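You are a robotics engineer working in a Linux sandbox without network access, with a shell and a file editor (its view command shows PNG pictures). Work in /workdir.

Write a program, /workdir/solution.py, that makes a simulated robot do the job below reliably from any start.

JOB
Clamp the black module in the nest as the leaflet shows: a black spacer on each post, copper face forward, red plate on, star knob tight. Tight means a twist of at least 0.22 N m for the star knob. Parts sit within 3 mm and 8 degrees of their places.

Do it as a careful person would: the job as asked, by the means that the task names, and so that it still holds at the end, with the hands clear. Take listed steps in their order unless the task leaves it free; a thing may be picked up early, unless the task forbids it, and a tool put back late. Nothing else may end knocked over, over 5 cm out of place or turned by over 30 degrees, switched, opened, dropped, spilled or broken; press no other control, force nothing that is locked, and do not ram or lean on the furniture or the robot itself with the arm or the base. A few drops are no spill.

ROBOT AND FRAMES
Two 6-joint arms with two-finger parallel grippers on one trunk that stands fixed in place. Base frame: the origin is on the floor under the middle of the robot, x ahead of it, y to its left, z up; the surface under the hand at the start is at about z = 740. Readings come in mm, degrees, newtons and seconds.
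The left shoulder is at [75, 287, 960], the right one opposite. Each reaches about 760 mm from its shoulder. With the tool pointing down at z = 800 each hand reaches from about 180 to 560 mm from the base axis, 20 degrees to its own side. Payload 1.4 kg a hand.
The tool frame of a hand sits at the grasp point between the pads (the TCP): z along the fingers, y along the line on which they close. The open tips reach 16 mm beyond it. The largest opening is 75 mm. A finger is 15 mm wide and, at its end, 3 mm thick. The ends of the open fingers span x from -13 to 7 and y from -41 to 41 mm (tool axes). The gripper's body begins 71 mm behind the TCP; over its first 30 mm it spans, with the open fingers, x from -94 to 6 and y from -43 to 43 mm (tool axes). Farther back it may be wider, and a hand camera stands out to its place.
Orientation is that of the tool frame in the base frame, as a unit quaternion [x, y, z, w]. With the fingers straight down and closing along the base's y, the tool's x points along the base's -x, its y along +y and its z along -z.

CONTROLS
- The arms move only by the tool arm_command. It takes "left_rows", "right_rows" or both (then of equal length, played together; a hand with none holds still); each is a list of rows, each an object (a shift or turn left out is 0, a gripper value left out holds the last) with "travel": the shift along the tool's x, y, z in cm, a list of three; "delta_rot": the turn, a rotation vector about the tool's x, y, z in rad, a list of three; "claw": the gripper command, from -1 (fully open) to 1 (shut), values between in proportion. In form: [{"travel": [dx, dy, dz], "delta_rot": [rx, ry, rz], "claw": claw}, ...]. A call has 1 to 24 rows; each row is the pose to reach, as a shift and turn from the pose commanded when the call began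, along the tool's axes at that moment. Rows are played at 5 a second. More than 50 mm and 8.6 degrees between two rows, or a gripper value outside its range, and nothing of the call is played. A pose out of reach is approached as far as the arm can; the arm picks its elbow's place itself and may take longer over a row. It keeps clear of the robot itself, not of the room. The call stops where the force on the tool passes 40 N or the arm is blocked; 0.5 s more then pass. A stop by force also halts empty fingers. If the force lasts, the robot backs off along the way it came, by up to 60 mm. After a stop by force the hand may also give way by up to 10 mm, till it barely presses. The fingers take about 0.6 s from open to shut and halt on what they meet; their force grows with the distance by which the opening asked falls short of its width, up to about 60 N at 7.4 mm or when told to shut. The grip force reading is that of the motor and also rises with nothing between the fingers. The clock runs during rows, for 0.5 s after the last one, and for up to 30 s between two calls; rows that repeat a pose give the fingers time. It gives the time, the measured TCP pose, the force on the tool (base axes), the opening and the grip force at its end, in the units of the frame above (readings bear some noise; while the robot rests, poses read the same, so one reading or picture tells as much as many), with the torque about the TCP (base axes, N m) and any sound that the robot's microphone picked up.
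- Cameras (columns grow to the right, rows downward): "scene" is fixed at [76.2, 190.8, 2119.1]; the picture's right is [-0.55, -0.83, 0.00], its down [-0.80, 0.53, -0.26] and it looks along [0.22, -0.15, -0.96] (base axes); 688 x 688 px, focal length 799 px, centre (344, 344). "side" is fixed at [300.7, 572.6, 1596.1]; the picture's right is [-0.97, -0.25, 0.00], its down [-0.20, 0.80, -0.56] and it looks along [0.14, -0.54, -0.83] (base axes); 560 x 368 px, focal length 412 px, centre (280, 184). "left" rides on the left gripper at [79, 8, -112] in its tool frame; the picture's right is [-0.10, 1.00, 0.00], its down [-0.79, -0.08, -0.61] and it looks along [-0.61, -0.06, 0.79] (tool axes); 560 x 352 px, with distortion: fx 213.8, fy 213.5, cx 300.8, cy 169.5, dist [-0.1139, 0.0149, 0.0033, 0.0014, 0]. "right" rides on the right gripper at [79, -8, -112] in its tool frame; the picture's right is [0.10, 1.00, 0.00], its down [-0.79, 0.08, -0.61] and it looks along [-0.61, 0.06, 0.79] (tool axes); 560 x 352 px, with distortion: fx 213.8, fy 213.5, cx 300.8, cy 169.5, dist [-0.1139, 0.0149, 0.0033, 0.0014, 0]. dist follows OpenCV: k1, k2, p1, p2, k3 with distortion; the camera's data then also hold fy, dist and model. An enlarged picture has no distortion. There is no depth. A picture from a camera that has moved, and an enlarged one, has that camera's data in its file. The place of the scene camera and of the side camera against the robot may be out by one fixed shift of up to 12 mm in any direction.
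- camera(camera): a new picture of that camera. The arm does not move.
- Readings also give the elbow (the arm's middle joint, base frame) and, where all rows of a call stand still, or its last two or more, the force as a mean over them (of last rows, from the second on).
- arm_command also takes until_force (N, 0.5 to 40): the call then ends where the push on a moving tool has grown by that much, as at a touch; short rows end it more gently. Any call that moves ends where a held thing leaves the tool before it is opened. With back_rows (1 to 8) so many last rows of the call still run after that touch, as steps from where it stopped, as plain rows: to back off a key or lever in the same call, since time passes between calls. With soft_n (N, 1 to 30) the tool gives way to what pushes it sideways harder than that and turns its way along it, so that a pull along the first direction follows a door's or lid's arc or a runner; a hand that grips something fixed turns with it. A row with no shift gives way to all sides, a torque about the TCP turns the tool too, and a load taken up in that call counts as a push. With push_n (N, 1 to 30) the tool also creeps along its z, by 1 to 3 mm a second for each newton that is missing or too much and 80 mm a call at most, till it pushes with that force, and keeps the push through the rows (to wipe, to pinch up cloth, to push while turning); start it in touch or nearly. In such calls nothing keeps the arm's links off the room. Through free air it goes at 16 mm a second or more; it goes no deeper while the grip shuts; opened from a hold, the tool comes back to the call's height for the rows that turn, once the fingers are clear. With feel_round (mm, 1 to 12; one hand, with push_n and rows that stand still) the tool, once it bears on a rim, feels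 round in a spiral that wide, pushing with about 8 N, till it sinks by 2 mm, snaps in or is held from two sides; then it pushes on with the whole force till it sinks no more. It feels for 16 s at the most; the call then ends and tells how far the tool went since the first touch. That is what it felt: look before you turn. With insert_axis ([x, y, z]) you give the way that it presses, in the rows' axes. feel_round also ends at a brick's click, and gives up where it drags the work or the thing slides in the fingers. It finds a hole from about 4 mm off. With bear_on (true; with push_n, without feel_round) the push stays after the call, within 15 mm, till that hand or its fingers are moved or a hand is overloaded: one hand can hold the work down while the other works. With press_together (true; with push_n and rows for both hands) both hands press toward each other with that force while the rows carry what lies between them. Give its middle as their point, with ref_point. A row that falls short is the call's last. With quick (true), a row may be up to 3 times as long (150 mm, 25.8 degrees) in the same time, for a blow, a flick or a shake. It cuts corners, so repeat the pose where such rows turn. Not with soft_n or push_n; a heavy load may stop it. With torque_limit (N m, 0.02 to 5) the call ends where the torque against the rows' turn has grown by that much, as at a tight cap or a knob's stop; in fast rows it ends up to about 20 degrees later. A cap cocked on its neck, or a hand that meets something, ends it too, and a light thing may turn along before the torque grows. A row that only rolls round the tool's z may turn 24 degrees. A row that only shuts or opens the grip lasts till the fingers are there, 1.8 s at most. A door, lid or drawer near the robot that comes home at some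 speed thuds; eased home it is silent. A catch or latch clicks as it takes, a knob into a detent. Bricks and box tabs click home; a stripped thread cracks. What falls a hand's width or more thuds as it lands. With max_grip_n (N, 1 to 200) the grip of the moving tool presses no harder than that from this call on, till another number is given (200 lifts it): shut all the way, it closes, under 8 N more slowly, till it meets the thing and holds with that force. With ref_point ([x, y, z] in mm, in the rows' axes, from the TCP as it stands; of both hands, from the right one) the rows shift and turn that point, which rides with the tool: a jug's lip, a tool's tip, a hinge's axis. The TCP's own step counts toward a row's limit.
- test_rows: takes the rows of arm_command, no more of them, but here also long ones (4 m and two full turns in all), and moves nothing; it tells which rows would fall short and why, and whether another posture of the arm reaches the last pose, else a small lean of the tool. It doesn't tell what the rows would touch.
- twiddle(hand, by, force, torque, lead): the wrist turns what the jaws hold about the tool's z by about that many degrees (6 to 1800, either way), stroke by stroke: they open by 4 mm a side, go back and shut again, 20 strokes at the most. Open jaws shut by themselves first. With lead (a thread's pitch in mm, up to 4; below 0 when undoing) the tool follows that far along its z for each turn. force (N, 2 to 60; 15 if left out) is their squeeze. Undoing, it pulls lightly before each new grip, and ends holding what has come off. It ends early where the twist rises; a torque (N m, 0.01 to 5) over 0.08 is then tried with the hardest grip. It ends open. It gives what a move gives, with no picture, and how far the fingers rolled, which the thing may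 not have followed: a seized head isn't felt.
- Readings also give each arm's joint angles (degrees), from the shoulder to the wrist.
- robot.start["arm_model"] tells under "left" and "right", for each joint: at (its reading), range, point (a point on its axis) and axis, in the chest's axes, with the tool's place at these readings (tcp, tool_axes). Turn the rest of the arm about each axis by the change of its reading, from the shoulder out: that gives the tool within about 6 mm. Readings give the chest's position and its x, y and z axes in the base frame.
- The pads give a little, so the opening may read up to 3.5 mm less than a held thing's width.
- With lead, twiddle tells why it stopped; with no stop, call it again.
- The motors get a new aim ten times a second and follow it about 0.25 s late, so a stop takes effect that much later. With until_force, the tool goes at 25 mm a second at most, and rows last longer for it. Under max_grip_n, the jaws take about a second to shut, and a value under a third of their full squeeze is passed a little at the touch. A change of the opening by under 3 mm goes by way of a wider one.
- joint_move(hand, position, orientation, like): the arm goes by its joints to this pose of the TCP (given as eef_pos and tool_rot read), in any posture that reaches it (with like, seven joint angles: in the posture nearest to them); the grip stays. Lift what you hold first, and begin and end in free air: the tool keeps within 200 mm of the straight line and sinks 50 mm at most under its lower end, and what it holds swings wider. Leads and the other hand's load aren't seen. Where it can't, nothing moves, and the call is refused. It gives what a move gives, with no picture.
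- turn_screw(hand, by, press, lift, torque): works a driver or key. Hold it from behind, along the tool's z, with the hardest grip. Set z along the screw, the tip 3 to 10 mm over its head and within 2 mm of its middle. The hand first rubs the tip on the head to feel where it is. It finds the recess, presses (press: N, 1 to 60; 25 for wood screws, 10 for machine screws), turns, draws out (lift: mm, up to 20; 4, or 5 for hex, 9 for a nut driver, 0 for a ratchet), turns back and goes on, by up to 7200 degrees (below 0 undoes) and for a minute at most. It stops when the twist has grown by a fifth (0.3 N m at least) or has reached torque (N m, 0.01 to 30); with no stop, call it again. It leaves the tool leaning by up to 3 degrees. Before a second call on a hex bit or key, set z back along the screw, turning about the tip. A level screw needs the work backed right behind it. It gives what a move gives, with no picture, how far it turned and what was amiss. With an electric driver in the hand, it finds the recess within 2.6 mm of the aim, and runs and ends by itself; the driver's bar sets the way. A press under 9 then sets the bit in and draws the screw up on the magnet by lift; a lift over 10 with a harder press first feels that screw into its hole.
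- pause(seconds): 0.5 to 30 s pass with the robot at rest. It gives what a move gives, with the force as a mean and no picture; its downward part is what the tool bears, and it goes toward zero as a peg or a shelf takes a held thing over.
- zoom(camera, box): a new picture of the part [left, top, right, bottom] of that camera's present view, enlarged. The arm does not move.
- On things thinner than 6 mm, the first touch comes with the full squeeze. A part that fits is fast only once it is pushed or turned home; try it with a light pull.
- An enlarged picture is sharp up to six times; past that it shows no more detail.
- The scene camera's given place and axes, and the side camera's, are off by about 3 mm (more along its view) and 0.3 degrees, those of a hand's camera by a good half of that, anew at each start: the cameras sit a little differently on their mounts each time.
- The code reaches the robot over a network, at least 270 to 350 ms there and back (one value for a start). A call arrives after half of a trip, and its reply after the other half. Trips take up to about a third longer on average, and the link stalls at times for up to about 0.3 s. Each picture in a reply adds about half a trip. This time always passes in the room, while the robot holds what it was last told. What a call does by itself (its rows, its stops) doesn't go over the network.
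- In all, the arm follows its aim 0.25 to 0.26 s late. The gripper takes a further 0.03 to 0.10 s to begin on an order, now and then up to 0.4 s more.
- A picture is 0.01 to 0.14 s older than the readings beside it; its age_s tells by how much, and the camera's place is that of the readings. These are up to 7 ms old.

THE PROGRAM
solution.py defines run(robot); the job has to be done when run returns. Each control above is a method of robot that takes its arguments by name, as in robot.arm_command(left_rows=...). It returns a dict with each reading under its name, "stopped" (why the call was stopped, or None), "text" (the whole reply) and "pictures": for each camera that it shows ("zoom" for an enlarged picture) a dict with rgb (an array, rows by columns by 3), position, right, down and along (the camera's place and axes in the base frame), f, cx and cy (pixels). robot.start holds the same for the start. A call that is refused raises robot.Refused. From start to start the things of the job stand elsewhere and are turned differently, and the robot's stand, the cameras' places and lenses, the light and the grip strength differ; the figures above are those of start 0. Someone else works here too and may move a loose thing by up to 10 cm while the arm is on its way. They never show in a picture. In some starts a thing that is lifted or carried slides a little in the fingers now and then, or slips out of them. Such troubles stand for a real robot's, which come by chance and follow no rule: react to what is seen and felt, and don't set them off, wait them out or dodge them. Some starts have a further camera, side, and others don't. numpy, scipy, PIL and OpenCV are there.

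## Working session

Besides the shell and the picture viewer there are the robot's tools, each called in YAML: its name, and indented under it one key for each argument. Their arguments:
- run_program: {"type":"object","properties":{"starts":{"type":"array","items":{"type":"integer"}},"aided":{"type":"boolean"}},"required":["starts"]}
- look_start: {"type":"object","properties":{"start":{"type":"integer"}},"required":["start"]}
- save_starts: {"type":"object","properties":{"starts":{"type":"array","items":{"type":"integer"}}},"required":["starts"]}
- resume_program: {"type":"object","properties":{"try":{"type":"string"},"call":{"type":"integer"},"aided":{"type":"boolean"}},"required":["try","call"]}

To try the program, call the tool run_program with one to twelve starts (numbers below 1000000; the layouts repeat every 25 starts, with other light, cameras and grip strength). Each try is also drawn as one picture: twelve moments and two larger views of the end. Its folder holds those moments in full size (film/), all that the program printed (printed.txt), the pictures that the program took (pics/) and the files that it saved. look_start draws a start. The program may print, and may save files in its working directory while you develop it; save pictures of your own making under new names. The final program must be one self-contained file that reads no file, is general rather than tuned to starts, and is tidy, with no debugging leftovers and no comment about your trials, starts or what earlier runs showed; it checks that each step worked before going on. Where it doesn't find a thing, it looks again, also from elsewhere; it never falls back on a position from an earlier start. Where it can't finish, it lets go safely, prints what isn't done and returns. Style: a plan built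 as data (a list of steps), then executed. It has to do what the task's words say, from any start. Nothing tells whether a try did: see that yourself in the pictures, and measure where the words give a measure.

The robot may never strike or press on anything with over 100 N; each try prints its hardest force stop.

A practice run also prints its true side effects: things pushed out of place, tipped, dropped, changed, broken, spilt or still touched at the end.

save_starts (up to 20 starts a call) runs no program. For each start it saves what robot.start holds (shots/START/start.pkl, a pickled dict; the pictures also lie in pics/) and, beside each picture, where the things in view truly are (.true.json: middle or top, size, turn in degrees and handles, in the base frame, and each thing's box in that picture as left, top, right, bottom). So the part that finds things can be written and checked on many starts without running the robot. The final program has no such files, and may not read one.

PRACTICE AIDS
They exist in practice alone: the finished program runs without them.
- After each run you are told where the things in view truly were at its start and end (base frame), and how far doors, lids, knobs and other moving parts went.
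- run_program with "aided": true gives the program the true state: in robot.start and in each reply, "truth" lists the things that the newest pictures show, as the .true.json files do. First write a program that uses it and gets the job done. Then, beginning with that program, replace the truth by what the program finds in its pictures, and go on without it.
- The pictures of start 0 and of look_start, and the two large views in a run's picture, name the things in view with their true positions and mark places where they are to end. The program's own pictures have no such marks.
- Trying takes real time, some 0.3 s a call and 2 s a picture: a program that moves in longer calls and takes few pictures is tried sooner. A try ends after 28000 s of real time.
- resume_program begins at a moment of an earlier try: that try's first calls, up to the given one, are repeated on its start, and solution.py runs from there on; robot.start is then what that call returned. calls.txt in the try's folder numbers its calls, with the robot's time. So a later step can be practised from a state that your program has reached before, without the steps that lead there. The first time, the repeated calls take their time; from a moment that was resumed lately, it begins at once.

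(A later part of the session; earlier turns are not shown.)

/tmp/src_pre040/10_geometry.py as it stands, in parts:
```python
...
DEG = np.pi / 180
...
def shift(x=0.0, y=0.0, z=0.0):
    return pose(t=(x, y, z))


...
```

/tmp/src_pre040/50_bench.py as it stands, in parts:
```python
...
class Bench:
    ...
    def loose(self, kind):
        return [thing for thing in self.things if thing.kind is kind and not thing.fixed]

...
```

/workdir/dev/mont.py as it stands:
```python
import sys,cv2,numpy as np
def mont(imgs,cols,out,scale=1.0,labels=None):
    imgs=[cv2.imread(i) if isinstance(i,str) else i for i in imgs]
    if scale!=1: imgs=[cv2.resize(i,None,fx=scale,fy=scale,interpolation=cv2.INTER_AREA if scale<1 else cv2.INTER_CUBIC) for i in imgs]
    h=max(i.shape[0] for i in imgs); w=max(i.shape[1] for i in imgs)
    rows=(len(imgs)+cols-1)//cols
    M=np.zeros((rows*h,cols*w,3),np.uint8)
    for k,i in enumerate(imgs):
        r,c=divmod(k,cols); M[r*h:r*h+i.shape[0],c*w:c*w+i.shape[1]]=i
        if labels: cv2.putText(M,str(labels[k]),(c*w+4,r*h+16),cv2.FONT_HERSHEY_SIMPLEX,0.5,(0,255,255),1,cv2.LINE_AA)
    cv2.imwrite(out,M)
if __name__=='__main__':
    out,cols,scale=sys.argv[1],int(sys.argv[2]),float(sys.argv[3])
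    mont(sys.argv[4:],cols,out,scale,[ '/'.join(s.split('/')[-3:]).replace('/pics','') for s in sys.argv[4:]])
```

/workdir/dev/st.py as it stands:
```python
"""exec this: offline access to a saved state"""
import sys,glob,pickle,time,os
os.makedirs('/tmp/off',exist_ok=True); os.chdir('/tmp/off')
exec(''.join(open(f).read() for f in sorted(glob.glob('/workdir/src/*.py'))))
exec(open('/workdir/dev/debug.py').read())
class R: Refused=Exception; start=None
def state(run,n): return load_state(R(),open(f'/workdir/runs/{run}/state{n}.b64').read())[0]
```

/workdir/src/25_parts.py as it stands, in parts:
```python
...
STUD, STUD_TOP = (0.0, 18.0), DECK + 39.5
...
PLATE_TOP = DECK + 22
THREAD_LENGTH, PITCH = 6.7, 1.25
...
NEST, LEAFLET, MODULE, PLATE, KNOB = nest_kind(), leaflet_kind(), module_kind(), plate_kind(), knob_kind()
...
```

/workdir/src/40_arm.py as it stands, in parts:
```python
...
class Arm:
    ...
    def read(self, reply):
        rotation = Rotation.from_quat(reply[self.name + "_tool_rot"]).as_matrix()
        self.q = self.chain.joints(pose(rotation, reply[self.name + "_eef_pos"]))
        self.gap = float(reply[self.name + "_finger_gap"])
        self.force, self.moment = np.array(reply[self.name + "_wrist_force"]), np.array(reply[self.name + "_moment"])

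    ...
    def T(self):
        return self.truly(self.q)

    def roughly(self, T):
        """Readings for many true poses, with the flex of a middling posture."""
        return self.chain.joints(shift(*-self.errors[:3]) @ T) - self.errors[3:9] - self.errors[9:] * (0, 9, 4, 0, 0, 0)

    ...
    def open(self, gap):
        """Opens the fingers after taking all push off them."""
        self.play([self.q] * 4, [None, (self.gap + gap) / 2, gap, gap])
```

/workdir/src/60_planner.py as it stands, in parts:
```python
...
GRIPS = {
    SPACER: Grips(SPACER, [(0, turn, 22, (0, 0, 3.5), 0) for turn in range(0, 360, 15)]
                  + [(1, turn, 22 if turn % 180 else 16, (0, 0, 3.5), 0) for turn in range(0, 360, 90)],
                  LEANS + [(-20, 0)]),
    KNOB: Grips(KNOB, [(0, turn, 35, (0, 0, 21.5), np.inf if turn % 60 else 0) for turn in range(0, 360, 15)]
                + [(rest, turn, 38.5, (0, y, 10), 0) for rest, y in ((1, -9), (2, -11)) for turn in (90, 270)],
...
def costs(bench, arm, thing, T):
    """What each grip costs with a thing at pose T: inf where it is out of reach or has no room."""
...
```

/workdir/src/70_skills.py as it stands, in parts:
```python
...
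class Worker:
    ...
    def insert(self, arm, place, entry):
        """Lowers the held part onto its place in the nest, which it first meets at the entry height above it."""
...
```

run_program:
  starts: [21,15]

```text
start 21: the program ran to its end; ended at 1153 s after 541 calls; force stops 0; side effects: none; picture: runs/044_start21/film.png
truly, at the start (base frame, mm): sample module middle [462.0, 16.0, 761.0], turned -128.0 degrees; clamp plate middle [567.0, -289.0, 750.0], turned 147.0 degrees; nest spacer middle [463.0, -72.0, 748.0], turned -168.0 degrees; nest spacer middle [484.0, 104.0, 748.0], turned -14.0 degrees; nest spacer middle [482.0, 359.0, 748.0], turned -147.0 degrees; nest spacer middle [761.0, 186.0, 748.0], turned -46.0 degrees; star knob middle [486.0, -133.0, 757.0], turned 116.0 degrees; electronic load middle [533.0, 720.0, 799.0], turned -90.0 degrees; long sleeve middle [548.0, -725.0, 773.0], turned -90.0 degrees
truly, at the end (base frame, mm): sample module middle [585.0, -23.0, 771.0], turned -90.0 degrees; clamp plate middle [604.0, -23.0, 802.0], turned -90.0 degrees; nest spacer middle [632.0, -88.0, 784.0], turned 177.0 degrees; nest spacer middle [632.0, 42.0, 784.0], turned -19.0 degrees; nest spacer middle [574.0, 42.0, 784.0], turned -178.0 degrees; nest spacer middle [574.0, -88.0, 784.0], turned -81.0 degrees; star knob middle [621.0, -23.0, 815.0], turned 101.0 degrees
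Trouble (put the module in its pocket, copper face forward): the module does not sit well in the fingers
Trouble (put the module in its pocket, copper face forward): the module has slipped out
Trouble (free the hand): the right arm stopped in row 1 (right hand): the held thing left the tool; the commanded pose is now the measured one
The module is clamped and the knob is tight.

start 15: the program ran to its end; ended at 922 s after 395 calls; force stops 0; side effects: none; picture: runs/044_start15/film.png
truly, at the start (base frame, mm): sample module middle [493.0, 224.0, 761.0], turned 85.0 degrees; clamp plate middle [518.0, -253.0, 750.0], turned 90.0 degrees; nest spacer middle [357.0, 251.0, 748.0], turned -148.0 degrees; nest spacer middle [507.0, 327.0, 748.0], turned -49.0 degrees; nest spacer middle [666.0, 301.0, 748.0], turned 97.0 degrees; nest spacer middle [384.0, 46.0, 748.0], turned 36.0 degrees; star knob middle [353.0, -144.0, 757.0], turned -54.0 degrees
truly, at the end (base frame, mm): sample module middle [485.0, 28.0, 771.0], turned -90.0 degrees; clamp plate middle [503.0, 27.0, 802.0], turned -90.0 degrees; nest spacer middle [532.0, 92.0, 784.0], turned -165.0 degrees; nest spacer middle [474.0, 92.0, 784.0], turned -85.0 degrees; nest spacer middle [474.0, -38.0, 784.0], turned 26.0 degrees; nest spacer middle [532.0, -38.0, 784.0], turned 19.0 degrees; star knob middle [521.0, 27.0, 815.0], turned -95.0 degrees; long sleeve middle [448.0, -675.0, 773.0], turned -90.0 degrees; electronic load middle [433.0, 770.0, 799.0], turned -90.0 degrees; long sleeve middle [513.0, -675.0, 773.0], turned -90.0 degrees
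Trouble (put the red plate on): the plate is not where it was seen
The module is clamped and the knob is tight.
```

```bash
cd /workdir && export OMP_NUM_THREADS=1 && awk '/STEP 4/{p=1} /STEP 6/{p=0} p' runs/044_start21/log.txt | grep -v STATE | cut -c1-150 | head -150
```

```text
[124] STEP 4 put a spacer on post 4
[124] hook left inf [754.9 176.  740. ]
[127]  fit 42 sight 0.79 41 [-1.4 -0.9 -1.4  0.   0.  -0. ]
[127] sight [(0.79, 41, 0.95)]
[129]  fit 43 sight 0.91 43 [-1.4  0.8 -1.8 -0.  -0.1  0. ]
[129] sight [(0.91, 43, 1.0)]
[133] drawn [6.1 0.7 4.3] [ 5.1  0.4 -3.6]
[135]  fit 44 sight 1.0 44 [-1.9 -1.5 -2.2 -0.  -0.   0. ]
[135] sight [(1.0, 44, 0.97)]
[135] hook left inf [680.6 168.4 740. ]
[137]  fit 45 sight 1.0 44 [-2.5 -0.8 -2.   0.   0.  -0. ]
[137] sight [(1.0, 44, 0.97)]
[139]  fit 46 sight 0.92 83 [-1.9  0.2 -1.3 -0.  -0.1  0. ]
[139] sight [(0.92, 83, 1.0)]
[143] drawn [ 6.  -2.4  3.6] [ 3.3 -1.8 -1.9]
[145]  fit 47 sight 1.0 56 [-2.1 -1.1 -2.5 -0.  -0.   0. ]
[145] sight [(1.0, 56, 0.98)]
[145] transfer spacer left False 27 38.32 [607.  181.9 740. ] [ 0.  0. 10.]
[148]  fit 48 sight 1.0 43 [-1.2  0.1 -1.4 -0.   0.   0. ]
[148] sight [(1.0, 43, 0.97)]
[150]  fit 49 sight 1.0 84 [-1.5  0.8 -1.  -0.1 -0.  -0. ]
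[150] sight [(1.0, 84, 1.0)]
[154]  fit 50 sight 0.99 102 [-0.5  0.4  0.4 -0.1  0.1 -0. ]
[154] sight [(0.99, 102, 1.0)]
[155] shut [-0.7  0.5 -1.1 -0.  -0.1 -0.2] 20.7
[159] setting 2 0.35 [ 0.4 -1.8  1.4]
[160] setting 7 0.18 [ 2.9 -2.3  4.8]
[162] transfer spacer right True 27 19.53 [468. -88. 740.] [ 0.  0. 10.]
[167]  fit 51 sight 0.97 39 [-0.2  0.1 -0.5 -0.   0.   0. ]
[167] sight [(0.97, 39, 0.99)]
[169]  fit 52 sight 1.0 86 [ 0.3 -0.4  1.2 -0.   0.  -0. ]
[169] sight [(1.0, 86, 1.0)]
[172]  fit 53 sight 0.99 99 [ 0.  -0.6  0.5 -0.1  0.   0. ]
[172] sight [(0.99, 99, 1.0)]
[173] shut [ 1.1 -0.4 -1.2  0.1  0.2  0. ] 20.5
[176]  fit 54 sight_held 0.96 52 [-0.4 -0.3  0.8  0.   0.   0. ]
[177]  fit 55 sight_nest 0.99 504 [ 1.7 -0.3 -0.6 -0.1  0.  -0. ]
[180]  fit 56 sight_nest 0.98 508 [-1.9 -0.3  1.2  0.  -0.   0. ]
[180] above [ 1.4 -0.2 30.2] [0. 0.]
[182] trimmed [-0.2  0.4 30.6]
[183] down [-1.6  2.6 26.4] [4.1 2.6 4.1]
[184] wiggled [-2.   4.2 26.8] [7.7 3.5 3.8]
[185]  fit 57 sight_held 1.0 65 [ 0.1 -0.5 -0.2 -0.  -0.   0. ]
[185] seen [-2.5  4.4 26.6] [7.7 3.5 3.8]
[187]  fit 58 sight_held 1.0 63 [-0.2  0.1  0.  -0.   0.  -0. ]
[188]  fit 59 sight_nest 0.99 503 [ 0.9  0.4  0.1  0.1 -0.1 -0. ]
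[191]  fit 60 sight_nest 0.98 514 [ 0.4 -0.3 -1.  -0.  -0.  -0. ]
[191] above [ 2.2 -1.3 32.4] [ 0.8 -1.3]
[192] trimmed [ 0.3 -0.6 32.3]
[193] down [-0.1  0.6 24.5] [-0.1  1.3  2.2]
[194] wiggled [-1.6 -0.6 17.3] [-6.7 -3.6 -0.3]
[195] down [0.2 0.4 6. ] [-0.8 -1.   2. ]
[196] down [-0.4  0.2 -0.8] [-3.4 -1.6  3.5]
[197]  fit 61 sight_held 1.0 21 [-0.4  0.   0.5 -0.   0.1 -0. ]
[197] seen [-0.2  0.4 -0.3] [-3.4 -1.6  3.5]
[200]  fit 62 sight_nest 0.99 536 [ 1.4  0.1  0.3 -0.  -0.1 -0.1]
[200]  fit 63 confirm 1.0 24 [-0.1 -0.2 -0.3  0.1  0.1  0.1]
[200] confirm [ 0.2  0.2 -0.3] 1.0 24 0.99
[200] STEP 5 put the module in its pocket, copper face forward
[200] transfer module right True 55 39.4 [453.9   6.9 740. ] [ 0.  0. 10.]
[202]  fit 64 sight 0.92 73 [ 4.   0.4  0.5  0.  -0.  -0. ]
[202]  fit 65 sight 0.31 10 [ 0.1  1.  -0.  -0.  -0.   0.3]
[202] sight [(0.92, 73, 0.9)]
[204]  fit 66 sight 0.93 129 [ 0.4 -0.1  2.9 -0.  -0.1  0. ]
[204] sight [(0.93, 129, 1.0)]
[208]  fit 67 sight 0.82 127 [-0.1  1.8  1.2  0.   0.   0.1]
[208] sight [(0.82, 127, 1.0)]
[210] shut [-0.7 -1.2 -0.5 -0.1  0.2  0.2] 19.5
[213]  fit 68 sight_held 0.78 93 [-0.4 -0.2 -0.2  0.1  0.2 -0.1]
[213]  fit 69 sight_held 0.78 83 [-0.3 -0.1  1.5  0.   2.  -0.2]
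[214]  fit 70 sight_nest 0.94 223 [ 0.3  0.8  0.9 -0.  -0.1 -0.2]
[217]  fit 71 sight_nest 0.81 197 [-2.8 -1.5 -0.1  0.2 -0.   0.1]
[217] above [ 2.1 -0.3 19.9] [0. 0.]
[219] trimmed [ 0.2  0.6 22.4]
[220] down [ 0.9 -1.6  9.7] [-0.1 -0.4  0.6]
[221] down [ 0.4 -1.  -0.8] [-11.7  -3.   -0.3]
[222] down [ 0.6 -1.  -0.8] [-9.  -1.4  0.8]
[223]  fit 72 sight_held 0.0 0 [-0.  0.  0. -0. -0.  0.]
[223]  fit 73 sight_held 0.26 6 [-1.6  0.4  0.  -0.  -0.5  0.2]
[223] TROUBLE put the module in its pocket, copper face forward the module does not sit well in the fingers
[227] setting 2 12.04 [-2.2 -2.1  6.7]
[229] STEP 5 put the module in its pocket, copper face forward
[229] transfer module right True 55 49.39 [453.9   8.9 740. ] [ 0.  0. 10.]
[231]  fit 74 sight 0.97 74 [ 6.3  0.2  0.7  0.  -0.   0.4]
[231]  fit 75 sight 0.39 14 [-0.3  1.1 -0.3 -0.   0.   1.2]
[231] sight [(0.97, 74, 0.91)]
[233]  fit 76 sight 0.92 133 [-0.6 -1.1  3.   0.  -0.1  0.3]
[233] sight [(0.92, 133, 1.0)]
[236]  fit 77 sight 0.81 129 [-0.3  0.3  0.1 -0.   0.1 -0.1]
[236] sight [(0.81, 129, 1.0)]
[237] shut [ 0.1 -0.5 -0.4  0.4 -0.1  0.4] 19.1
[238] TROUBLE put the module in its pocket, copper face forward the module has slipped out
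[239] STOPPED stopped in row 1 (right hand): the held thing left the tool; the commanded pose is now the measured one
[239] TROUBLE free the hand the right arm stopped in row 1 (right hand): the held thing left the tool; the commanded pose is now the measured one
[240] STEP 5 put the module in its pocket, copper face forward
[244] transfer module right False 20 87.15 [468.4  17.8 750. ] [  0. -10.   0.]
[246]  fit 78 sight 1.0 206 [ 1.5 -2.   0.  -0.   0.1 -0.1]
[246]  fit 79 sight 0.45 109 [-1.7 -0.8 -0.8  0.   1.3  0.2]
[246] sight [(1.0, 206, 0.98)]
[248]  fit 80 sight 0.99 305 [ 0.6  0.8 -0.2  0.  -0.2 -0.5]
[248] sight [(0.99, 305, 1.0)]
[252]  fit 81 sight 0.98 315 [-0.7 -1.  -1.2  0.1 -0.1 -0.3]
[252] sight [(0.98, 315, 1.0)]
[255] shut [ 0.8 -0.7  0.   0.2  0.1 -0.1] 41.4
[259] setting 2 2.51 [1.7 2.  3.1]
[261] transfer module right False 30 68.45 [481.5 -23.9 750. ] [  0. -10.   0.]
[264]  fit 82 sight 0.9 219 [-0.5 -0.3 -0.5 -0.   0.7 -0. ]
[264]  fit 83 sight 0.6 149 [ 0.2 -0.3 -1.   0.  -0.6 -0. ]
[264] sight [(0.9, 219, 0.99)]
[266]  fit 84 sight 0.98 282 [ 0.9 -0.3  0.1 -0.1  0.1  0. ]
[266] sight [(0.98, 282, 1.0)]
[269]  fit 85 sight 0.99 301 [-0.1 -0.4  0.2 -0.1  0.2  0.2]
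[269] sight [(0.99, 301, 1.0)]
[270] shut [ 0.   0.3 -0.2  0.1 -0.4 -0.1] 41.3
[275] setting 2 3.25 [-2.3 -2.2  3.7]
[277] transfer module right True 31 38.01 [484.1 -77.5 785. ] [10.  0.  0.]
[280]  fit 86 sight 1.0 77 [ 1.   0.   0.1  0.2  0.  -0. ]
[280]  fit 87 sight 0.6 43 [ 0.9  0.3 -0.1  0.3  0.  -0. ]
[280] sight [(1.0, 77, 1.0)]
[282]  fit 88 sight 0.94 139 [ 0.4 -0.7 -1.9 -0.4  0.2 -0.1]
[282] sight [(0.94, 139, 1.0)]
[286]  fit 89 sight 0.97 150 [ 0.9  0.5  1.7  0.2 -0.2  0. ]
[286] sight [(0.97, 150, 1.0)]
[288] shut [-0.5  0.6  0.9 -0.2  0.  -0.2] 19.5
[291]  fit 90 sight_held 0.69 83 [-0.3  0.2  0.8  0.1 -0.   0.1]
[291]  fit 91 sight_held 0.75 90 [-1.8  0.3 -0.3  0.4 -1.  -0.1]
[292]  fit 92 sight_nest 0.94 229 [ 0.9  0.5  1.  -0.  -0.2 -0.2]
[295]  fit 93 sight_nest 0.67 145 [-2.8 -0.9  0.8  0.3 -0.1  0.1]
[295] above [ 1.2 -1.  18.4] [0. 0.]
[298] trimmed [-1.1  3.2 23.5]
[299] down [-1.9  3.3 18.3] [6.6 0.1 0.5]
[300] wiggled [-2.2  1.2 18.5] [-8.9 -1.1 -1. ]
[301]  fit 94 sight_held 0.74 60 [ 0.4  0.4  0.  -0.1 -0.1  0.1]
[301]  fit 95 sight_held 0.78 65 [ 2.7  0.4 -1.5 -0.1 -1.9  0.3]
[301] seen [-1.8  1.6 18.5] [-8.9 -1.1 -1. ]
[303]  fit 96 sight_held 0.63 67 [ 0.3  0.5 -0.1 -0.  -0.   0.2]
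[303]  fit 97 sight_held 0.64 68 [-1.   0.4 -0.6  0.1 -1.2  0.2]
[304]  fit 98 sight_nest 0.75 160 [-0.2  0.   0.1  0.1  0.1  0. ]
[307]  fit 99 sight_nest 0.7 158 [-0.2 -0.7 -1.1 -0.1  0.   0. ]
[307] above [ 0.6 -0.8 23. ] [ 1.  -1.7]
[310] trimmed [-0.6  1.4 24.8]
[311] down [ 0.4 -1.3 15. ] [-0.3 -0.6  2.8]
[312] wiggled [ 0.8 -1.6  6.2] [ 4.8  0.6 -1.1]
[313] down [ 0.8 -0.5 -1.7] [-3.1 -1.6  0.5]
[314]  fit 100 sight_held 0.88 15 [-0.2  0.2 -0.4 -0.   0.1  0.1]
[314]  fit 101 sight_held 0.94 15 [-0.8  0.1 -0.2  0.   0.1  0.1]
[314] seen [-0.  -0.3 -1.9] [-3.1 -1.6  0.5]
[317]  fit 102 sight_nest 0.88 218 [-2.3 -0.8  1.6  0.  -0.2 -0.1]
[317]  fit 103 confirm 1.0 19 [ 0.  -0.5 -0.   0.1  0.1 -0.1]
[317] confirm [-0.5 -0.  -0. ] 1.0 19 0.98
```

```bash
cd /workdir && awk '/STEP 4/{p=1} /STEP 5/{p=0} p' runs/044_start15/log.txt | grep -v STATE | cut -c1-150 | head -16; grep -B6 -A10 TROUBLE runs/044_start15/log.txt | cut -c1-150
```

```text
[140] STEP 4 put a spacer on post 4
[140] hook left inf [654.5 298.7 740. ]
[143]  fit 47 sight 1.0 46 [ 1.3  0.8 -1.5  0.   0.   0. ]
[143] sight [(1.0, 46, 0.99)]
[145]  fit 48 sight 0.83 35 [-0.   0.2  1.8  0.1 -0.  -0. ]
[145] sight [(0.83, 35, 1.0)]
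[147] drawn [ 6.4 -0.4  3.6] [ 4.4  1.5 -1.9]
[149]  fit 49 sight 1.0 45 [0.2 0.1 0.1 0.  0.  0. ]
[149] sight [(1.0, 45, 1.0)]
[149] transfer spacer left True 20 20.53 [585.6 321.  740. ] [ 0.  0. 10.]
[152]  fit 50 sight 1.0 35 [ 0.6  0.9 -1.4  0.  -0.  -0. ]
[152] sight [(1.0, 35, 0.98)]
[154]  fit 51 sight 1.0 77 [ 1.   0.  -0.3  0.1  0.1  0. ]
[154] sight [(1.0, 77, 1.0)]
[158]  fit 52 sight 0.93 91 [ 0.4 -0.   0.9  0.1  0.1  0. ]
[158] sight [(0.93, 91, 1.0)]
[208]  fit 72 sight 1.0 108 [-0.2 -0.2 -1.1  0.   0.1  0.3]
[208]  fit 73 sight 1.0 105 [-0.  -0.  -0.1  0.   0.  -0. ]
[208] sight [(1.0, 105, 0.98)]
[210]  fit 74 sight 0.05 7 [ 0.   0.9 -0.3  0.   0.   0.3]
[210]  fit 75 sight 0.07 11 [ 0.7  0.3 -0.   0.  -0.  -0.3]
[210] sight [(0.07, 11, 0.48)]
[210] TROUBLE put the red plate on the plate is not where it was seen
[212] STEP 6 put the red plate on
[212] STATE 6
[222] transfer plate right False 0 31.49 [ 533.7 -162.8  740. ] [ 0.  0. 10.]
[225]  fit 76 sight 1.0 102 [-1.6 -0.2 -1.9  0.  -0.1  0.3]
[225]  fit 77 sight 1.0 102 [-0.   0.  -0.2  0.  -0.   0. ]
[225] sight [(1.0, 102, 0.98)]
[227]  fit 78 sight 1.0 116 [-2.5 -0.6 -0.   0.  -0.  -0.2]
[227] sight [(1.0, 116, 1.0)]
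[231]  fit 79 sight 1.0 124 [-0.3 -0.2  0.3  0.   0.  -0.1]
[231] sight [(1.0, 124, 1.0)]
```

```bash
cd /workdir && export OMP_NUM_THREADS=1 && python3 - <<'E'
import sys,glob; sys.path.insert(0,'dev')
from mont import mont
n=[67,68,71,72,73,74,90,93,100]; mont([f'runs/044_start21/f{i:03d}.jpg' for i in n],3,'/tmp/m.png',0.8,['']*9)
E
awk '/STEP 6/{p=1} p' runs/044_start21/log.txt | grep -v -E "STATE|sight \[| fit .* sight [01]" | cut -c1-130 | awk '!/twist/ || NR%4==0' | head -70
```

```text
[317] STEP 6 put the red plate on
[317] transfer plate right False 10 37.32 [ 558.8 -299.5  740. ] [ 0.  0. 10.]
[328] shut [-1.1  1.1  0.4 -0.3 -0.3 -0.1] 11.6
[333] setting 2 1.2 [-1.4  0.7  2.3]
[335] transfer plate right True 33 18.22 [ 468. -280.  740.] [ 0.  0. 10.]
[343] shut [ 0.2  0.8 -0.4 -0.   0.1 -0.1] 59.8
[346]  fit 112 sight_held 0.91 158 [ 0.3 -1.1  0.6 -0.3 -0.3  0.1]
[346]  fit 113 sight_held 0.91 161 [ 0.3 -1.2  0.6 -0.3 -0.3  0. ]
[347]  fit 114 sight_nest 0.98 522 [-0.4 -0.6  0.8  0.1  0.1  0. ]
[350]  fit 115 sight_nest 0.98 480 [ 1.5  1.3  1.4  0.1  0.1 -0.2]
[350] above [ 0.  -2.  25.5] [0. 0.]
[352] trimmed [-0.3 -0.3 25. ]
[353] down [ 0.  -0.5 16. ] [ 0.  -0.1 -0.4]
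[354] down [ 0.1 -0.8  2.1] [5.9 3.6 0.1]
[355] down [-1.2  0.1 -1.4] [ 4.2  2.4 -0.6]
[356]  fit 116 sight_held 0.97 169 [ 0.6  0.1 -0.  -0.  -0.1 -0.2]
[356] seen [-0.6  0.1 -1.4] [ 4.2  2.4 -0.6]
[359]  fit 117 sight_nest 0.98 595 [ 1.  -0.2  1.  -0.2  0.  -0.1]
[359]  fit 118 confirm 0.99 146 [-0.4  0.7 -0.2 -0.3 -0.  -0. ]
[359] confirm [ 0.7  0.4 -0.2] 0.99 146 0.99
[359] STEP 7 set the star knob on the stud
[359] transfer knob right True 38 17.84 [ 478.3 -143.1  740. ] [ 0.  0. 10.]
[369] shut [ 0.7 -0.6  0.5 -0.  -0.1 -0. ] 35.3
[372]  fit 122 sight_held 0.83 77 [-0.2 -0.7 -0.9 -0.2 -0.1 -0. ]
[372]  fit 123 sight_held 0.9 82 [-0.7 -2.  -0.6  0.5 -0.5 -0.1]
[373]  fit 124 sight_nest 0.96 354 [ 0.9 -0.3  0.1 -0.5 -0.2 -0.1]
[376]  fit 125 sight_nest 0.98 325 [ 0.7  0.7 -0.2 -0.  -0.1 -0.2]
[376] above [-0.8 -0.4 17.5] [0. 0.]
[379] trimmed [ 0.4  0.8 17.5]
[380] down [-2.3  1.   9.1] [4.7 1.9 1.4]
[381] wiggled [-2.2  2.3 13.1] [7.7 3.4 0.2]
[382]  fit 126 sight_held 0.86 78 [-0.2  0.6 -0.6 -0.1  0.1  0. ]
[382]  fit 127 sight_held 0.84 76 [-0.1  0.9 -0.7 -0.1  0.1  0.1]
[382] seen [-2.8  2.4 12.5] [7.7 3.4 0.2]
[384]  fit 128 sight_held 0.82 75 [-0.2  0.5 -0.3 -0.1  0.1  0. ]
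[384]  fit 129 sight_held 0.86 79 [-0.1  0.8 -0.4 -0.1  0.1 -0. ]
[385]  fit 130 sight_nest 0.97 292 [-2.1 -0.8  0.3 -0.1  0.   0.2]
[388]  fit 131 sight_nest 0.96 383 [-0.1  0.2  0.9  0.1 -0.  -0. ]
[388] above [ 1.1 -0.7 14. ] [ 1.2 -0.5]
[388] trimmed [-0.1 -0.2 14. ]
[389] down [-1.4  2.5 14.9] [11.8  5.5 -0.3]
[390] wiggled [-0.7  2.8 18.3] [-9.  -4.5 -0.9]
[391]  fit 132 sight_held 0.86 77 [ 0.3  0.7  0.5 -0.1  0.1  0. ]
[391]  fit 133 sight_held 0.88 79 [ 0.3  0.8  0.4 -0.3  0.1 -0. ]
[391] seen [-1.2  3.4 18.9] [-9.  -4.5 -0.9]
[393]  fit 134 sight_held 0.91 86 [ 0.1  0.2  0.3 -0.1  0.  -0. ]
[393]  fit 135 sight_held 0.93 85 [ 0.2  0.4  0.2 -0.1 -0.  -0.1]
[394]  fit 136 sight_nest 0.95 284 [ 0.2 -0.4 -1.2 -0.1  0.1  0.1]
[397]  fit 137 sight_nest 0.95 413 [ 1.6  1.   1.4  0.  -0.  -0.1]
[397] above [ 3.1 -5.2 12.6] [ 3.7 -1.7]
[400] trimmed [ 0.8 -0.9 13.8]
[401] down [ 2.8 -0.5  7.3] [5.8 2.7 2.1]
[402] down [-2.3  5.4  6.4] [2.6 1.6 3.9]
[403] wiggled [-3.2  6.9  6.3] [-5.  -3.4  2.3]
[404]  fit 138 sight_held 0.82 79 [-0.1  0.3  0.2 -0.2  0.2  0. ]
[404]  fit 139 sight_held 0.83 81 [-0.1  0.3  0.1 -0.3  0.2  0. ]
[404] seen [-3.5  7.   6.5] [-5.  -3.4  2.3]
[406]  fit 140 sight_held 0.91 86 [ 0.3  0.5  0.3 -0.1  0.1 -0. ]
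[406]  fit 141 sight_held 0.95 87 [ 0.4  0.7  0.2 -0.1  0.1 -0.1]
[407]  fit 142 sight_nest 0.96 303 [-2.4 -1.4 -1.2 -0.   0.1  0.2]
[410]  fit 143 sight_nest 0.96 343 [-0.7  0.1  1.1  0.1  0.   0.1]
[410] above [-0.4 -0.9 19.7] [ 0.1 -1.7]
[413] trimmed [-0.7  1.8 25. ]
[414] down [-2.4  1.8  8.1] [8.7 4.  1.3]
[415] wiggled [-2.8  1.   7.6] [-1.5 -2.1  0. ]
[416]  fit 144 sight_held 0.85 79 [ 0.   0.3  0.3 -0.1  0.1 -0. ]
[416]  fit 145 sight_held 0.86 79 [ 0.1  0.3  0.3 -0.2  0.2 -0.1]
[416] seen [-3.   1.1  7.9] [-1.5 -2.1  0. ]
[418]  fit 146 sight_held 0.88 82 [ 0.1  0.2  0.  -0.1  0.1 -0. ]
[418]  fit 147 sight_held 0.91 83 [ 0.2  0.3 -0.  -0.1  0.1 -0.1]
```

View /tmp/m.png

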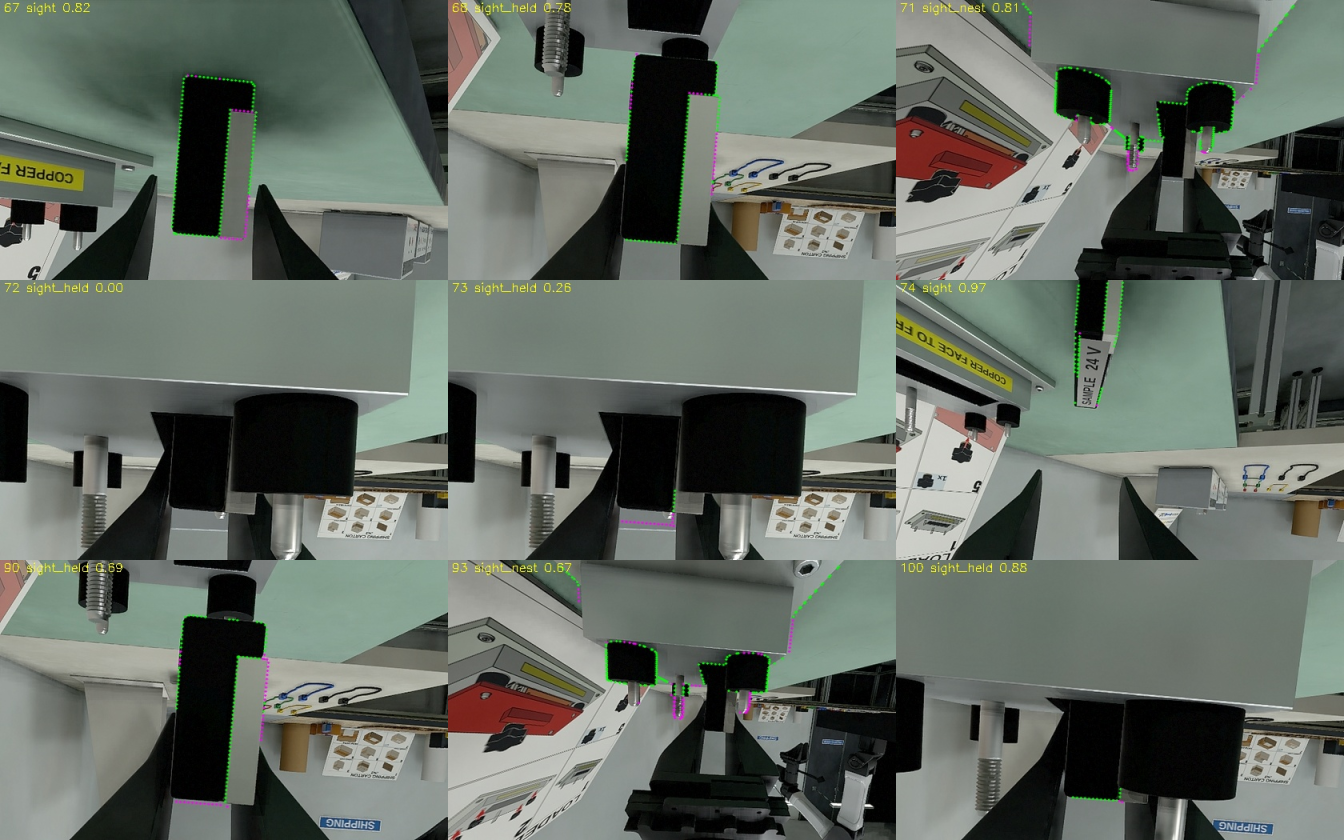

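```bash
cd /workdir && export OMP_NUM_THREADS=1 && awk '/^\[418\]/{p=1} p' runs/044_start21/log.txt | grep -v -E "STATE|sight \[| fit " | cut -c1-130 | awk '!/twist/ || NR%3==0' | head -50; cat > /tmp/a.py <<'E'
exec(open('/workdir/dev/st.py').read())
w=state('044_start21',359); b=w.bench; arm=w.arms[1]; th=b.loose(KNOB)[0]; goal=b.nest.T@shift(*STUD,PLATE_TOP+THREAD_LENGTH)
g=GRIPS[KNOB]; c=costs(b,arm,th,goal)
for j in range(3,10):
    i=c[:,j].argmin(); t=goal@g.T[i,j]; print(j,i,round(c[i,j],1),(arm.roughly(t)/DEG).round(),((arm.roughly(shift(z=-11)@t)-arm.roughly(t))/DEG).round(2))
E
python3 /tmp/a.py
```

```text
[422] above [ 3.1 -3.7  8.8] [ 2.  -0.2]
[423] trimmed [-0.4  0.6  9.5]
[424] down [0.8 1.7 9.9] [12.1  5.5  1.8]
[425] wiggled [0.7 1.5 9.9] [-2.  -1.1 -0.9]
[426] seen [1.  1.9 9.7] [-2.  -1.1 -0.9]
[432] above [ 1.4 -2.4 18.7] [ 1.6 -3.7]
[435] trimmed [ 0.1  0.6 18. ]
[436] down [ 0.9 -2.1  6.3] [6.1 2.  0.4]
[437] down [ 1.1 -2.5 -1.4] [-6.2 -3.2  2.8]
[438] seen [ 0.8 -1.7 -1.4] [-6.2 -3.2  2.8]
[441] confirm [ 0.1 -0.  -0.3] 1.0 46 0.97
[441] STEP 8 tighten the star knob
[452] twist 2 60.0 59.51 0.21 39.6 [-1.1 -2.  -3.1]
[458] twist 5 60.0 59.59 0.17 38.2 [-0.9 -2.3 -2.6]
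[464] twist 8 60.0 59.48 0.2 35.5 [-0.8 -2.1 -1.7]
[470] twist 11 60.0 59.74 0.2 36.2 [-0.6 -1.7 -2.2]
[476] twist 14 60.0 59.58 0.18 36.7 [-1.2 -0.6  0.1]
[482] twist 17 60.0 59.48 0.24 38.2 [-1.1 -1.5 -1.4]
[488] twist 20 60.0 59.4 0.15 39.4 [-1.1 -2.1 -1.3]
[494] twist 23 60.0 59.42 0.18 39.5 [-0.7 -2.7 -1.2]
[500] twist 26 60.0 59.78 0.18 38.1 [-0.7 -1.8 -1.4]
[506] twist 29 60.0 59.7 0.19 36.2 [-1.2 -2.1 -1.5]
[512] twist 32 60.0 59.19 0.18 35.9 [-0.7 -1.8 -0.7]
[516] twist 33 60.0 59.51 0.17 36.5 [-1.  -2.4 -0.3]
[520] twist 34 60.0 59.91 0.17 37.3 [-0.5 -0.7 -0.7]
[524] twist 35 60.0 59.83 0.16 37.3 [-1.4 -1.1 -1.5]
[528] twist 36 60.0 59.72 0.17 37.6 [-0.8 -1.7 -1.3]
[532] twist 37 60.0 58.97 0.27 38.0 [-1.2 -1.7 -0.3]
[538] confirm [-0.3 -0.3 -0.7] 1.0 41 0.97
[538] STEP 9 check the plate and take the hands clear
[539] confirm [ 0.4  0.2 -0.2] 1.0 142 0.99
3 0 inf [ 30.  79.  -0. 114.  23. 121.] [ 0.   0.9  0.  -0.9  0.   0. ]
4 0 inf [ 31.  80.  -0. 118.  28. 124.] [ 0.   0.9  0.  -0.9  0.   0. ]
5 8 9.1 [26. 62. 35. 45. -3. -5.] [ 0.   0.5  1.5 -2.   0.   0. ]
6 7 9.5 [29. 56. 48. 31.  9.  8.] [ 0.   0.8  1.  -1.8  0.   0. ]
7 7 10.9 [29. 52. 60. 18. 10.  7.] [ 0.   1.1  0.7 -1.8  0.   0. ]
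8 7 12.2 [29. 50. 67.  8. 11.  6.] [ 0.   1.2  0.5 -1.7  0.   0. ]
9 7 13.4 [30. 49. 72. -1. 12.  5.] [ 0.   1.3  0.4 -1.7  0.   0. ]
```

```bash
cd /workdir && grep twist runs/044_start21/log.txt | tail -4 | cut -c1-100; grep -A3 "STOPPED" runs/044_start21/log.txt | tail -5 | cut -c1-200; cp -r src /tmp/src_044
```

```text
[531] twist 37 40.0 39.39 0.22 38.0 [-1.4 -1.7 -0.2]
[532] twist 37 60.0 58.97 0.27 38.0 [-1.2 -1.7 -0.3]
[534] twist 38 20.0 18.21 0.44 38.6 [-2.6 -1.1  0.3]
[535] twist 38 40.0 37.54 0.62 38.6 [-1.9 -1.6 -0.8]
[239] STOPPED stopped in row 1 (right hand): the held thing left the tool; the commanded pose is now the measured one
[239] TROUBLE free the hand the right arm stopped in row 1 (right hand): the held thing left the tool; the commanded pose is now the measured one
[240] STEP 5 put the module in its pocket, copper face forward
[240] STATE 5
```

run_program:
  starts: [46,71,96,121,40,65,175]

```text
start 46: the program ran to its end; ended at 938 s after 414 calls; force stops 0; side effects: none; picture: runs/045_start46/film.png
truly, at the start (base frame, mm): sample module middle [462.0, 16.0, 761.0], turned -128.0 degrees; clamp plate middle [568.0, -289.0, 750.0], turned 147.0 degrees; nest spacer middle [463.0, -72.0, 748.0], turned -168.0 degrees; nest spacer middle [484.0, 104.0, 748.0], turned -14.0 degrees; nest spacer middle [482.0, 359.0, 748.0], turned -147.0 degrees; nest spacer middle [761.0, 186.0, 748.0], turned -46.0 degrees; star knob middle [486.0, -133.0, 757.0], turned 116.0 degrees; long sleeve middle [548.0, -725.0, 773.0], turned -90.0 degrees
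truly, at the end (base frame, mm): sample module middle [586.0, -23.0, 771.0], turned -90.0 degrees; clamp plate middle [602.0, -22.0, 802.0], turned -90.0 degrees; nest spacer middle [632.0, -88.0, 784.0], turned -179.0 degrees; nest spacer middle [632.0, 42.0, 784.0], turned -20.0 degrees; nest spacer middle [574.0, 43.0, 784.0], turned 179.0 degrees; nest spacer middle [574.0, -88.0, 784.0], turned -6.0 degrees; star knob middle [621.0, -23.0, 815.0], turned 118.0 degrees
Trouble (put a spacer on post 4): the spacer is not where it was seen
Trouble (put the module in its pocket, copper face forward): the right arm stopped in row 6 (right hand): the held thing left the tool; the commanded pose is now the measured one
The module is clamped and the knob is tight.

start 71: the program ran to its end; ended at 870 s after 396 calls; force stops 0; side effects: none; picture: runs/045_start71/film.png
truly, at the start (base frame, mm): sample module middle [462.0, 16.0, 761.0], turned -128.0 degrees; clamp plate middle [567.0, -289.0, 750.0], turned 147.0 degrees; nest spacer middle [463.0, -72.0, 748.0], turned -168.0 degrees; nest spacer middle [484.0, 104.0, 748.0], turned -14.0 degrees; nest spacer middle [482.0, 359.0, 748.0], turned -147.0 degrees; nest spacer middle [761.0, 186.0, 748.0], turned -46.0 degrees; star knob middle [486.0, -133.0, 757.0], turned 116.0 degrees
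truly, at the end (base frame, mm): sample module middle [585.0, -22.0, 771.0], turned -90.0 degrees; clamp plate middle [604.0, -23.0, 802.0], turned -90.0 degrees; nest spacer middle [632.0, -88.0, 784.0], turned 180.0 degrees; nest spacer middle [632.0, 42.0, 784.0], turned -23.0 degrees; nest spacer middle [574.0, 42.0, 784.0], turned -179.0 degrees; nest spacer middle [574.0, -88.0, 784.0], turned -62.0 degrees; star knob middle [621.0, -23.0, 815.0], turned 101.0 degrees
The module is clamped and the knob is tight.

start 96: the program ran to its end; ended at 928 s after 415 calls; force stops 0; side effects: none; picture: runs/045_start96/film.png
truly, at the start (base frame, mm): sample module middle [462.0, 16.0, 761.0], turned -128.0 degrees; clamp plate middle [567.0, -289.0, 750.0], turned 147.0 degrees; nest spacer middle [463.0, -72.0, 748.0], turned -168.0 degrees; nest spacer middle [484.0, 104.0, 748.0], turned -14.0 degrees; nest spacer middle [482.0, 359.0, 748.0], turned -147.0 degrees; nest spacer middle [761.0, 186.0, 748.0], turned -46.0 degrees; star knob middle [486.0, -133.0, 757.0], turned 116.0 degrees; long sleeve middle [548.0, -725.0, 773.0], turned -90.0 degrees
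truly, at the end (base frame, mm): sample module middle [585.0, -23.0, 771.0], turned -90.0 degrees; clamp plate middle [602.0, -23.0, 802.0], turned -90.0 degrees; nest spacer middle [632.0, -88.0, 784.0], turned -179.0 degrees; nest spacer middle [632.0, 42.0, 784.0], turned -18.0 degrees; nest spacer middle [574.0, 42.0, 784.0], turned 168.0 degrees; star knob middle [621.0, -23.0, 815.0], turned 102.0 degrees
Trouble (put a spacer on post 3): the spacer is not where it was seen
Trouble (put the red plate on): the right arm stopped in row 6 (right hand): the held thing left the tool; the commanded pose is now the measured one
Trouble (put the red plate on): the right arm stopped in row 6 (right hand): the held thing left the tool; the commanded pose is now the measured one
The module is clamped and the knob is tight.

start 121: the program ran to its end; ended at 667 s after 300 calls; force stops 0; side effects: cn spacer3 on the floor; picture: runs/045_start121/film.png
truly, at the start (base frame, mm): sample module middle [462.0, 16.0, 761.0], turned -128.0 degrees; clamp plate middle [568.0, -289.0, 750.0], turned 147.0 degrees; nest spacer middle [463.0, -72.0, 748.0], turned -168.0 degrees; nest spacer middle [484.0, 104.0, 748.0], turned -14.0 degrees; nest spacer middle [482.0, 359.0, 748.0], turned -147.0 degrees; nest spacer middle [761.0, 186.0, 748.0], turned -46.0 degrees; star knob middle [486.0, -133.0, 757.0], turned 116.0 degrees; electronic load middle [533.0, 720.0, 799.0], turned -90.0 degrees
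truly, at the end (base frame, mm): sample module middle [462.0, 16.0, 761.0], turned -128.0 degrees; clamp plate middle [568.0, -289.0, 750.0], turned 147.0 degrees; nest spacer middle [632.0, -88.0, 784.0], turned -178.0 degrees; nest spacer middle [574.0, 42.0, 784.0], turned -16.0 degrees; nest spacer middle [632.0, 42.0, 784.0], turned 173.0 degrees; nest spacer middle [803.0, 14.0, 8.0], turned 32.0 degrees; star knob middle [486.0, -133.0, 757.0], turned 116.0 degrees
Trouble (put a spacer on post 4): the spacer is not where it was seen
Trouble (put a spacer on post 4): no spacer is to be seen
Trouble (put a spacer on post 4): no spacer is to be seen
Trouble (put a spacer on post 4): no spacer is to be seen
Trouble (put a spacer on post 4): no spacer is to be seen
Trouble (put a spacer on post 4): no spacer is to be seen
Not done: put a spacer on post 4; put the module in its pocket, copper face forward; put the red plate on; set the star knob on the stud; tighten the star knob; check the plate and take the hands clear

start 40: the program ran to its end; ended at 787 s after 338 calls; force stops 0; side effects: none; picture: runs/045_start40/film.png
truly, at the start (base frame, mm): sample module middle [493.0, 224.0, 761.0], turned 85.0 degrees; clamp plate middle [518.0, -253.0, 750.0], turned 90.0 degrees; nest spacer middle [357.0, 251.0, 748.0], turned -148.0 degrees; nest spacer middle [507.0, 327.0, 748.0], turned -49.0 degrees; nest spacer middle [666.0, 301.0, 748.0], turned 97.0 degrees; nest spacer middle [384.0, 46.0, 748.0], turned 36.0 degrees; star knob middle [353.0, -144.0, 757.0], turned -54.0 degrees
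truly, at the end (base frame, mm): sample module middle [485.0, 27.0, 771.0], turned -90.0 degrees; clamp plate middle [503.0, 27.0, 802.0], turned -90.0 degrees; nest spacer middle [532.0, -38.0, 784.0], turned -166.0 degrees; nest spacer middle [474.0, 92.0, 784.0], turned -87.0 degrees; nest spacer middle [474.0, -38.0, 784.0], turned 41.0 degrees; nest spacer middle [532.0, 92.0, 784.0], turned 46.0 degrees; star knob middle [521.0, 27.0, 815.0], turned -100.0 degrees; long sleeve middle [448.0, -675.0, 773.0], turned -90.0 degrees; electronic load middle [433.0, 770.0, 799.0], turned -90.0 degrees; long sleeve middle [513.0, -675.0, 773.0], turned -90.0 degrees
Trouble (put a spacer on post 4): no free way for the arm
Trouble (put a spacer on post 4): no free way for the arm
The module is clamped and the knob is tight.

start 65: the program ran to its end; ended at 1055 s after 481 calls; force stops 0; side effects: none; picture: runs/045_start65/film.png
truly, at the start (base frame, mm): sample module middle [492.0, 224.0, 761.0], turned 85.0 degrees; clamp plate middle [518.0, -253.0, 750.0], turned 90.0 degrees; nest spacer middle [357.0, 251.0, 748.0], turned -148.0 degrees; nest spacer middle [507.0, 327.0, 748.0], turned -49.0 degrees; nest spacer middle [666.0, 302.0, 748.0], turned 97.0 degrees; nest spacer middle [384.0, 46.0, 748.0], turned 36.0 degrees; star knob middle [353.0, -143.0, 757.0], turned -54.0 degrees; long sleeve middle [448.0, -675.0, 773.0], turned -90.0 degrees; long sleeve middle [513.0, -675.0, 773.0], turned -90.0 degrees
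truly, at the end (base frame, mm): sample module middle [485.0, 27.0, 771.0], turned -90.0 degrees; clamp plate middle [504.0, 28.0, 802.0], turned -90.0 degrees; nest spacer middle [474.0, 92.0, 784.0], turned -165.0 degrees; nest spacer middle [532.0, -38.0, 784.0], turned -75.0 degrees; nest spacer middle [474.0, -37.0, 784.0], turned 48.0 degrees; nest spacer middle [532.0, 93.0, 784.0], turned 49.0 degrees; star knob middle [521.0, 27.0, 815.0], turned -111.0 degrees; long sleeve middle [448.0, -675.0, 773.0], turned -90.0 degrees; electronic load middle [433.0, 770.0, 799.0], turned -90.0 degrees
Trouble (put a spacer on post 4): no free way for the arm
Trouble (put a spacer on post 4): no free way for the arm
Trouble (set the star knob on the stud): the knob does not go down onto its place
The module is clamped and the knob is tight.

start 175: the program ran to its end; ended at 760 s after 338 calls; force stops 0; side effects: none; picture: runs/045_start175/film.png
truly, at the start (base frame, mm): sample module middle [440.0, -178.0, 761.0], turned -173.0 degrees; clamp plate middle [491.0, -267.0, 750.0], turned 170.0 degrees; nest spacer middle [478.0, 379.0, 748.0], turned 25.0 degrees; nest spacer middle [421.0, 319.0, 748.0], turned 32.0 degrees; nest spacer middle [454.0, 30.0, 748.0], turned 23.0 degrees; nest spacer middle [446.0, 175.0, 748.0], turned -136.0 degrees; star knob middle [445.0, -104.0, 757.0], turned -23.0 degrees; electronic load middle [483.0, 770.0, 799.0], turned -90.0 degrees
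truly, at the end (base frame, mm): sample module middle [535.0, 27.0, 771.0], turned -90.0 degrees; clamp plate middle [554.0, 27.0, 802.0], turned -90.0 degrees; nest spacer middle [524.0, 92.0, 784.0], turned -15.0 degrees; nest spacer middle [524.0, -38.0, 784.0], turned 0.0 degrees; nest spacer middle [582.0, -38.0, 784.0], turned 15.0 degrees; nest spacer middle [582.0, 93.0, 784.0], turned -137.0 degrees; star knob middle [571.0, 27.0, 815.0], turned -100.0 degrees; long sleeve middle [498.0, -675.0, 773.0], turned -90.0 degrees
The module is clamped and the knob is tight.
```

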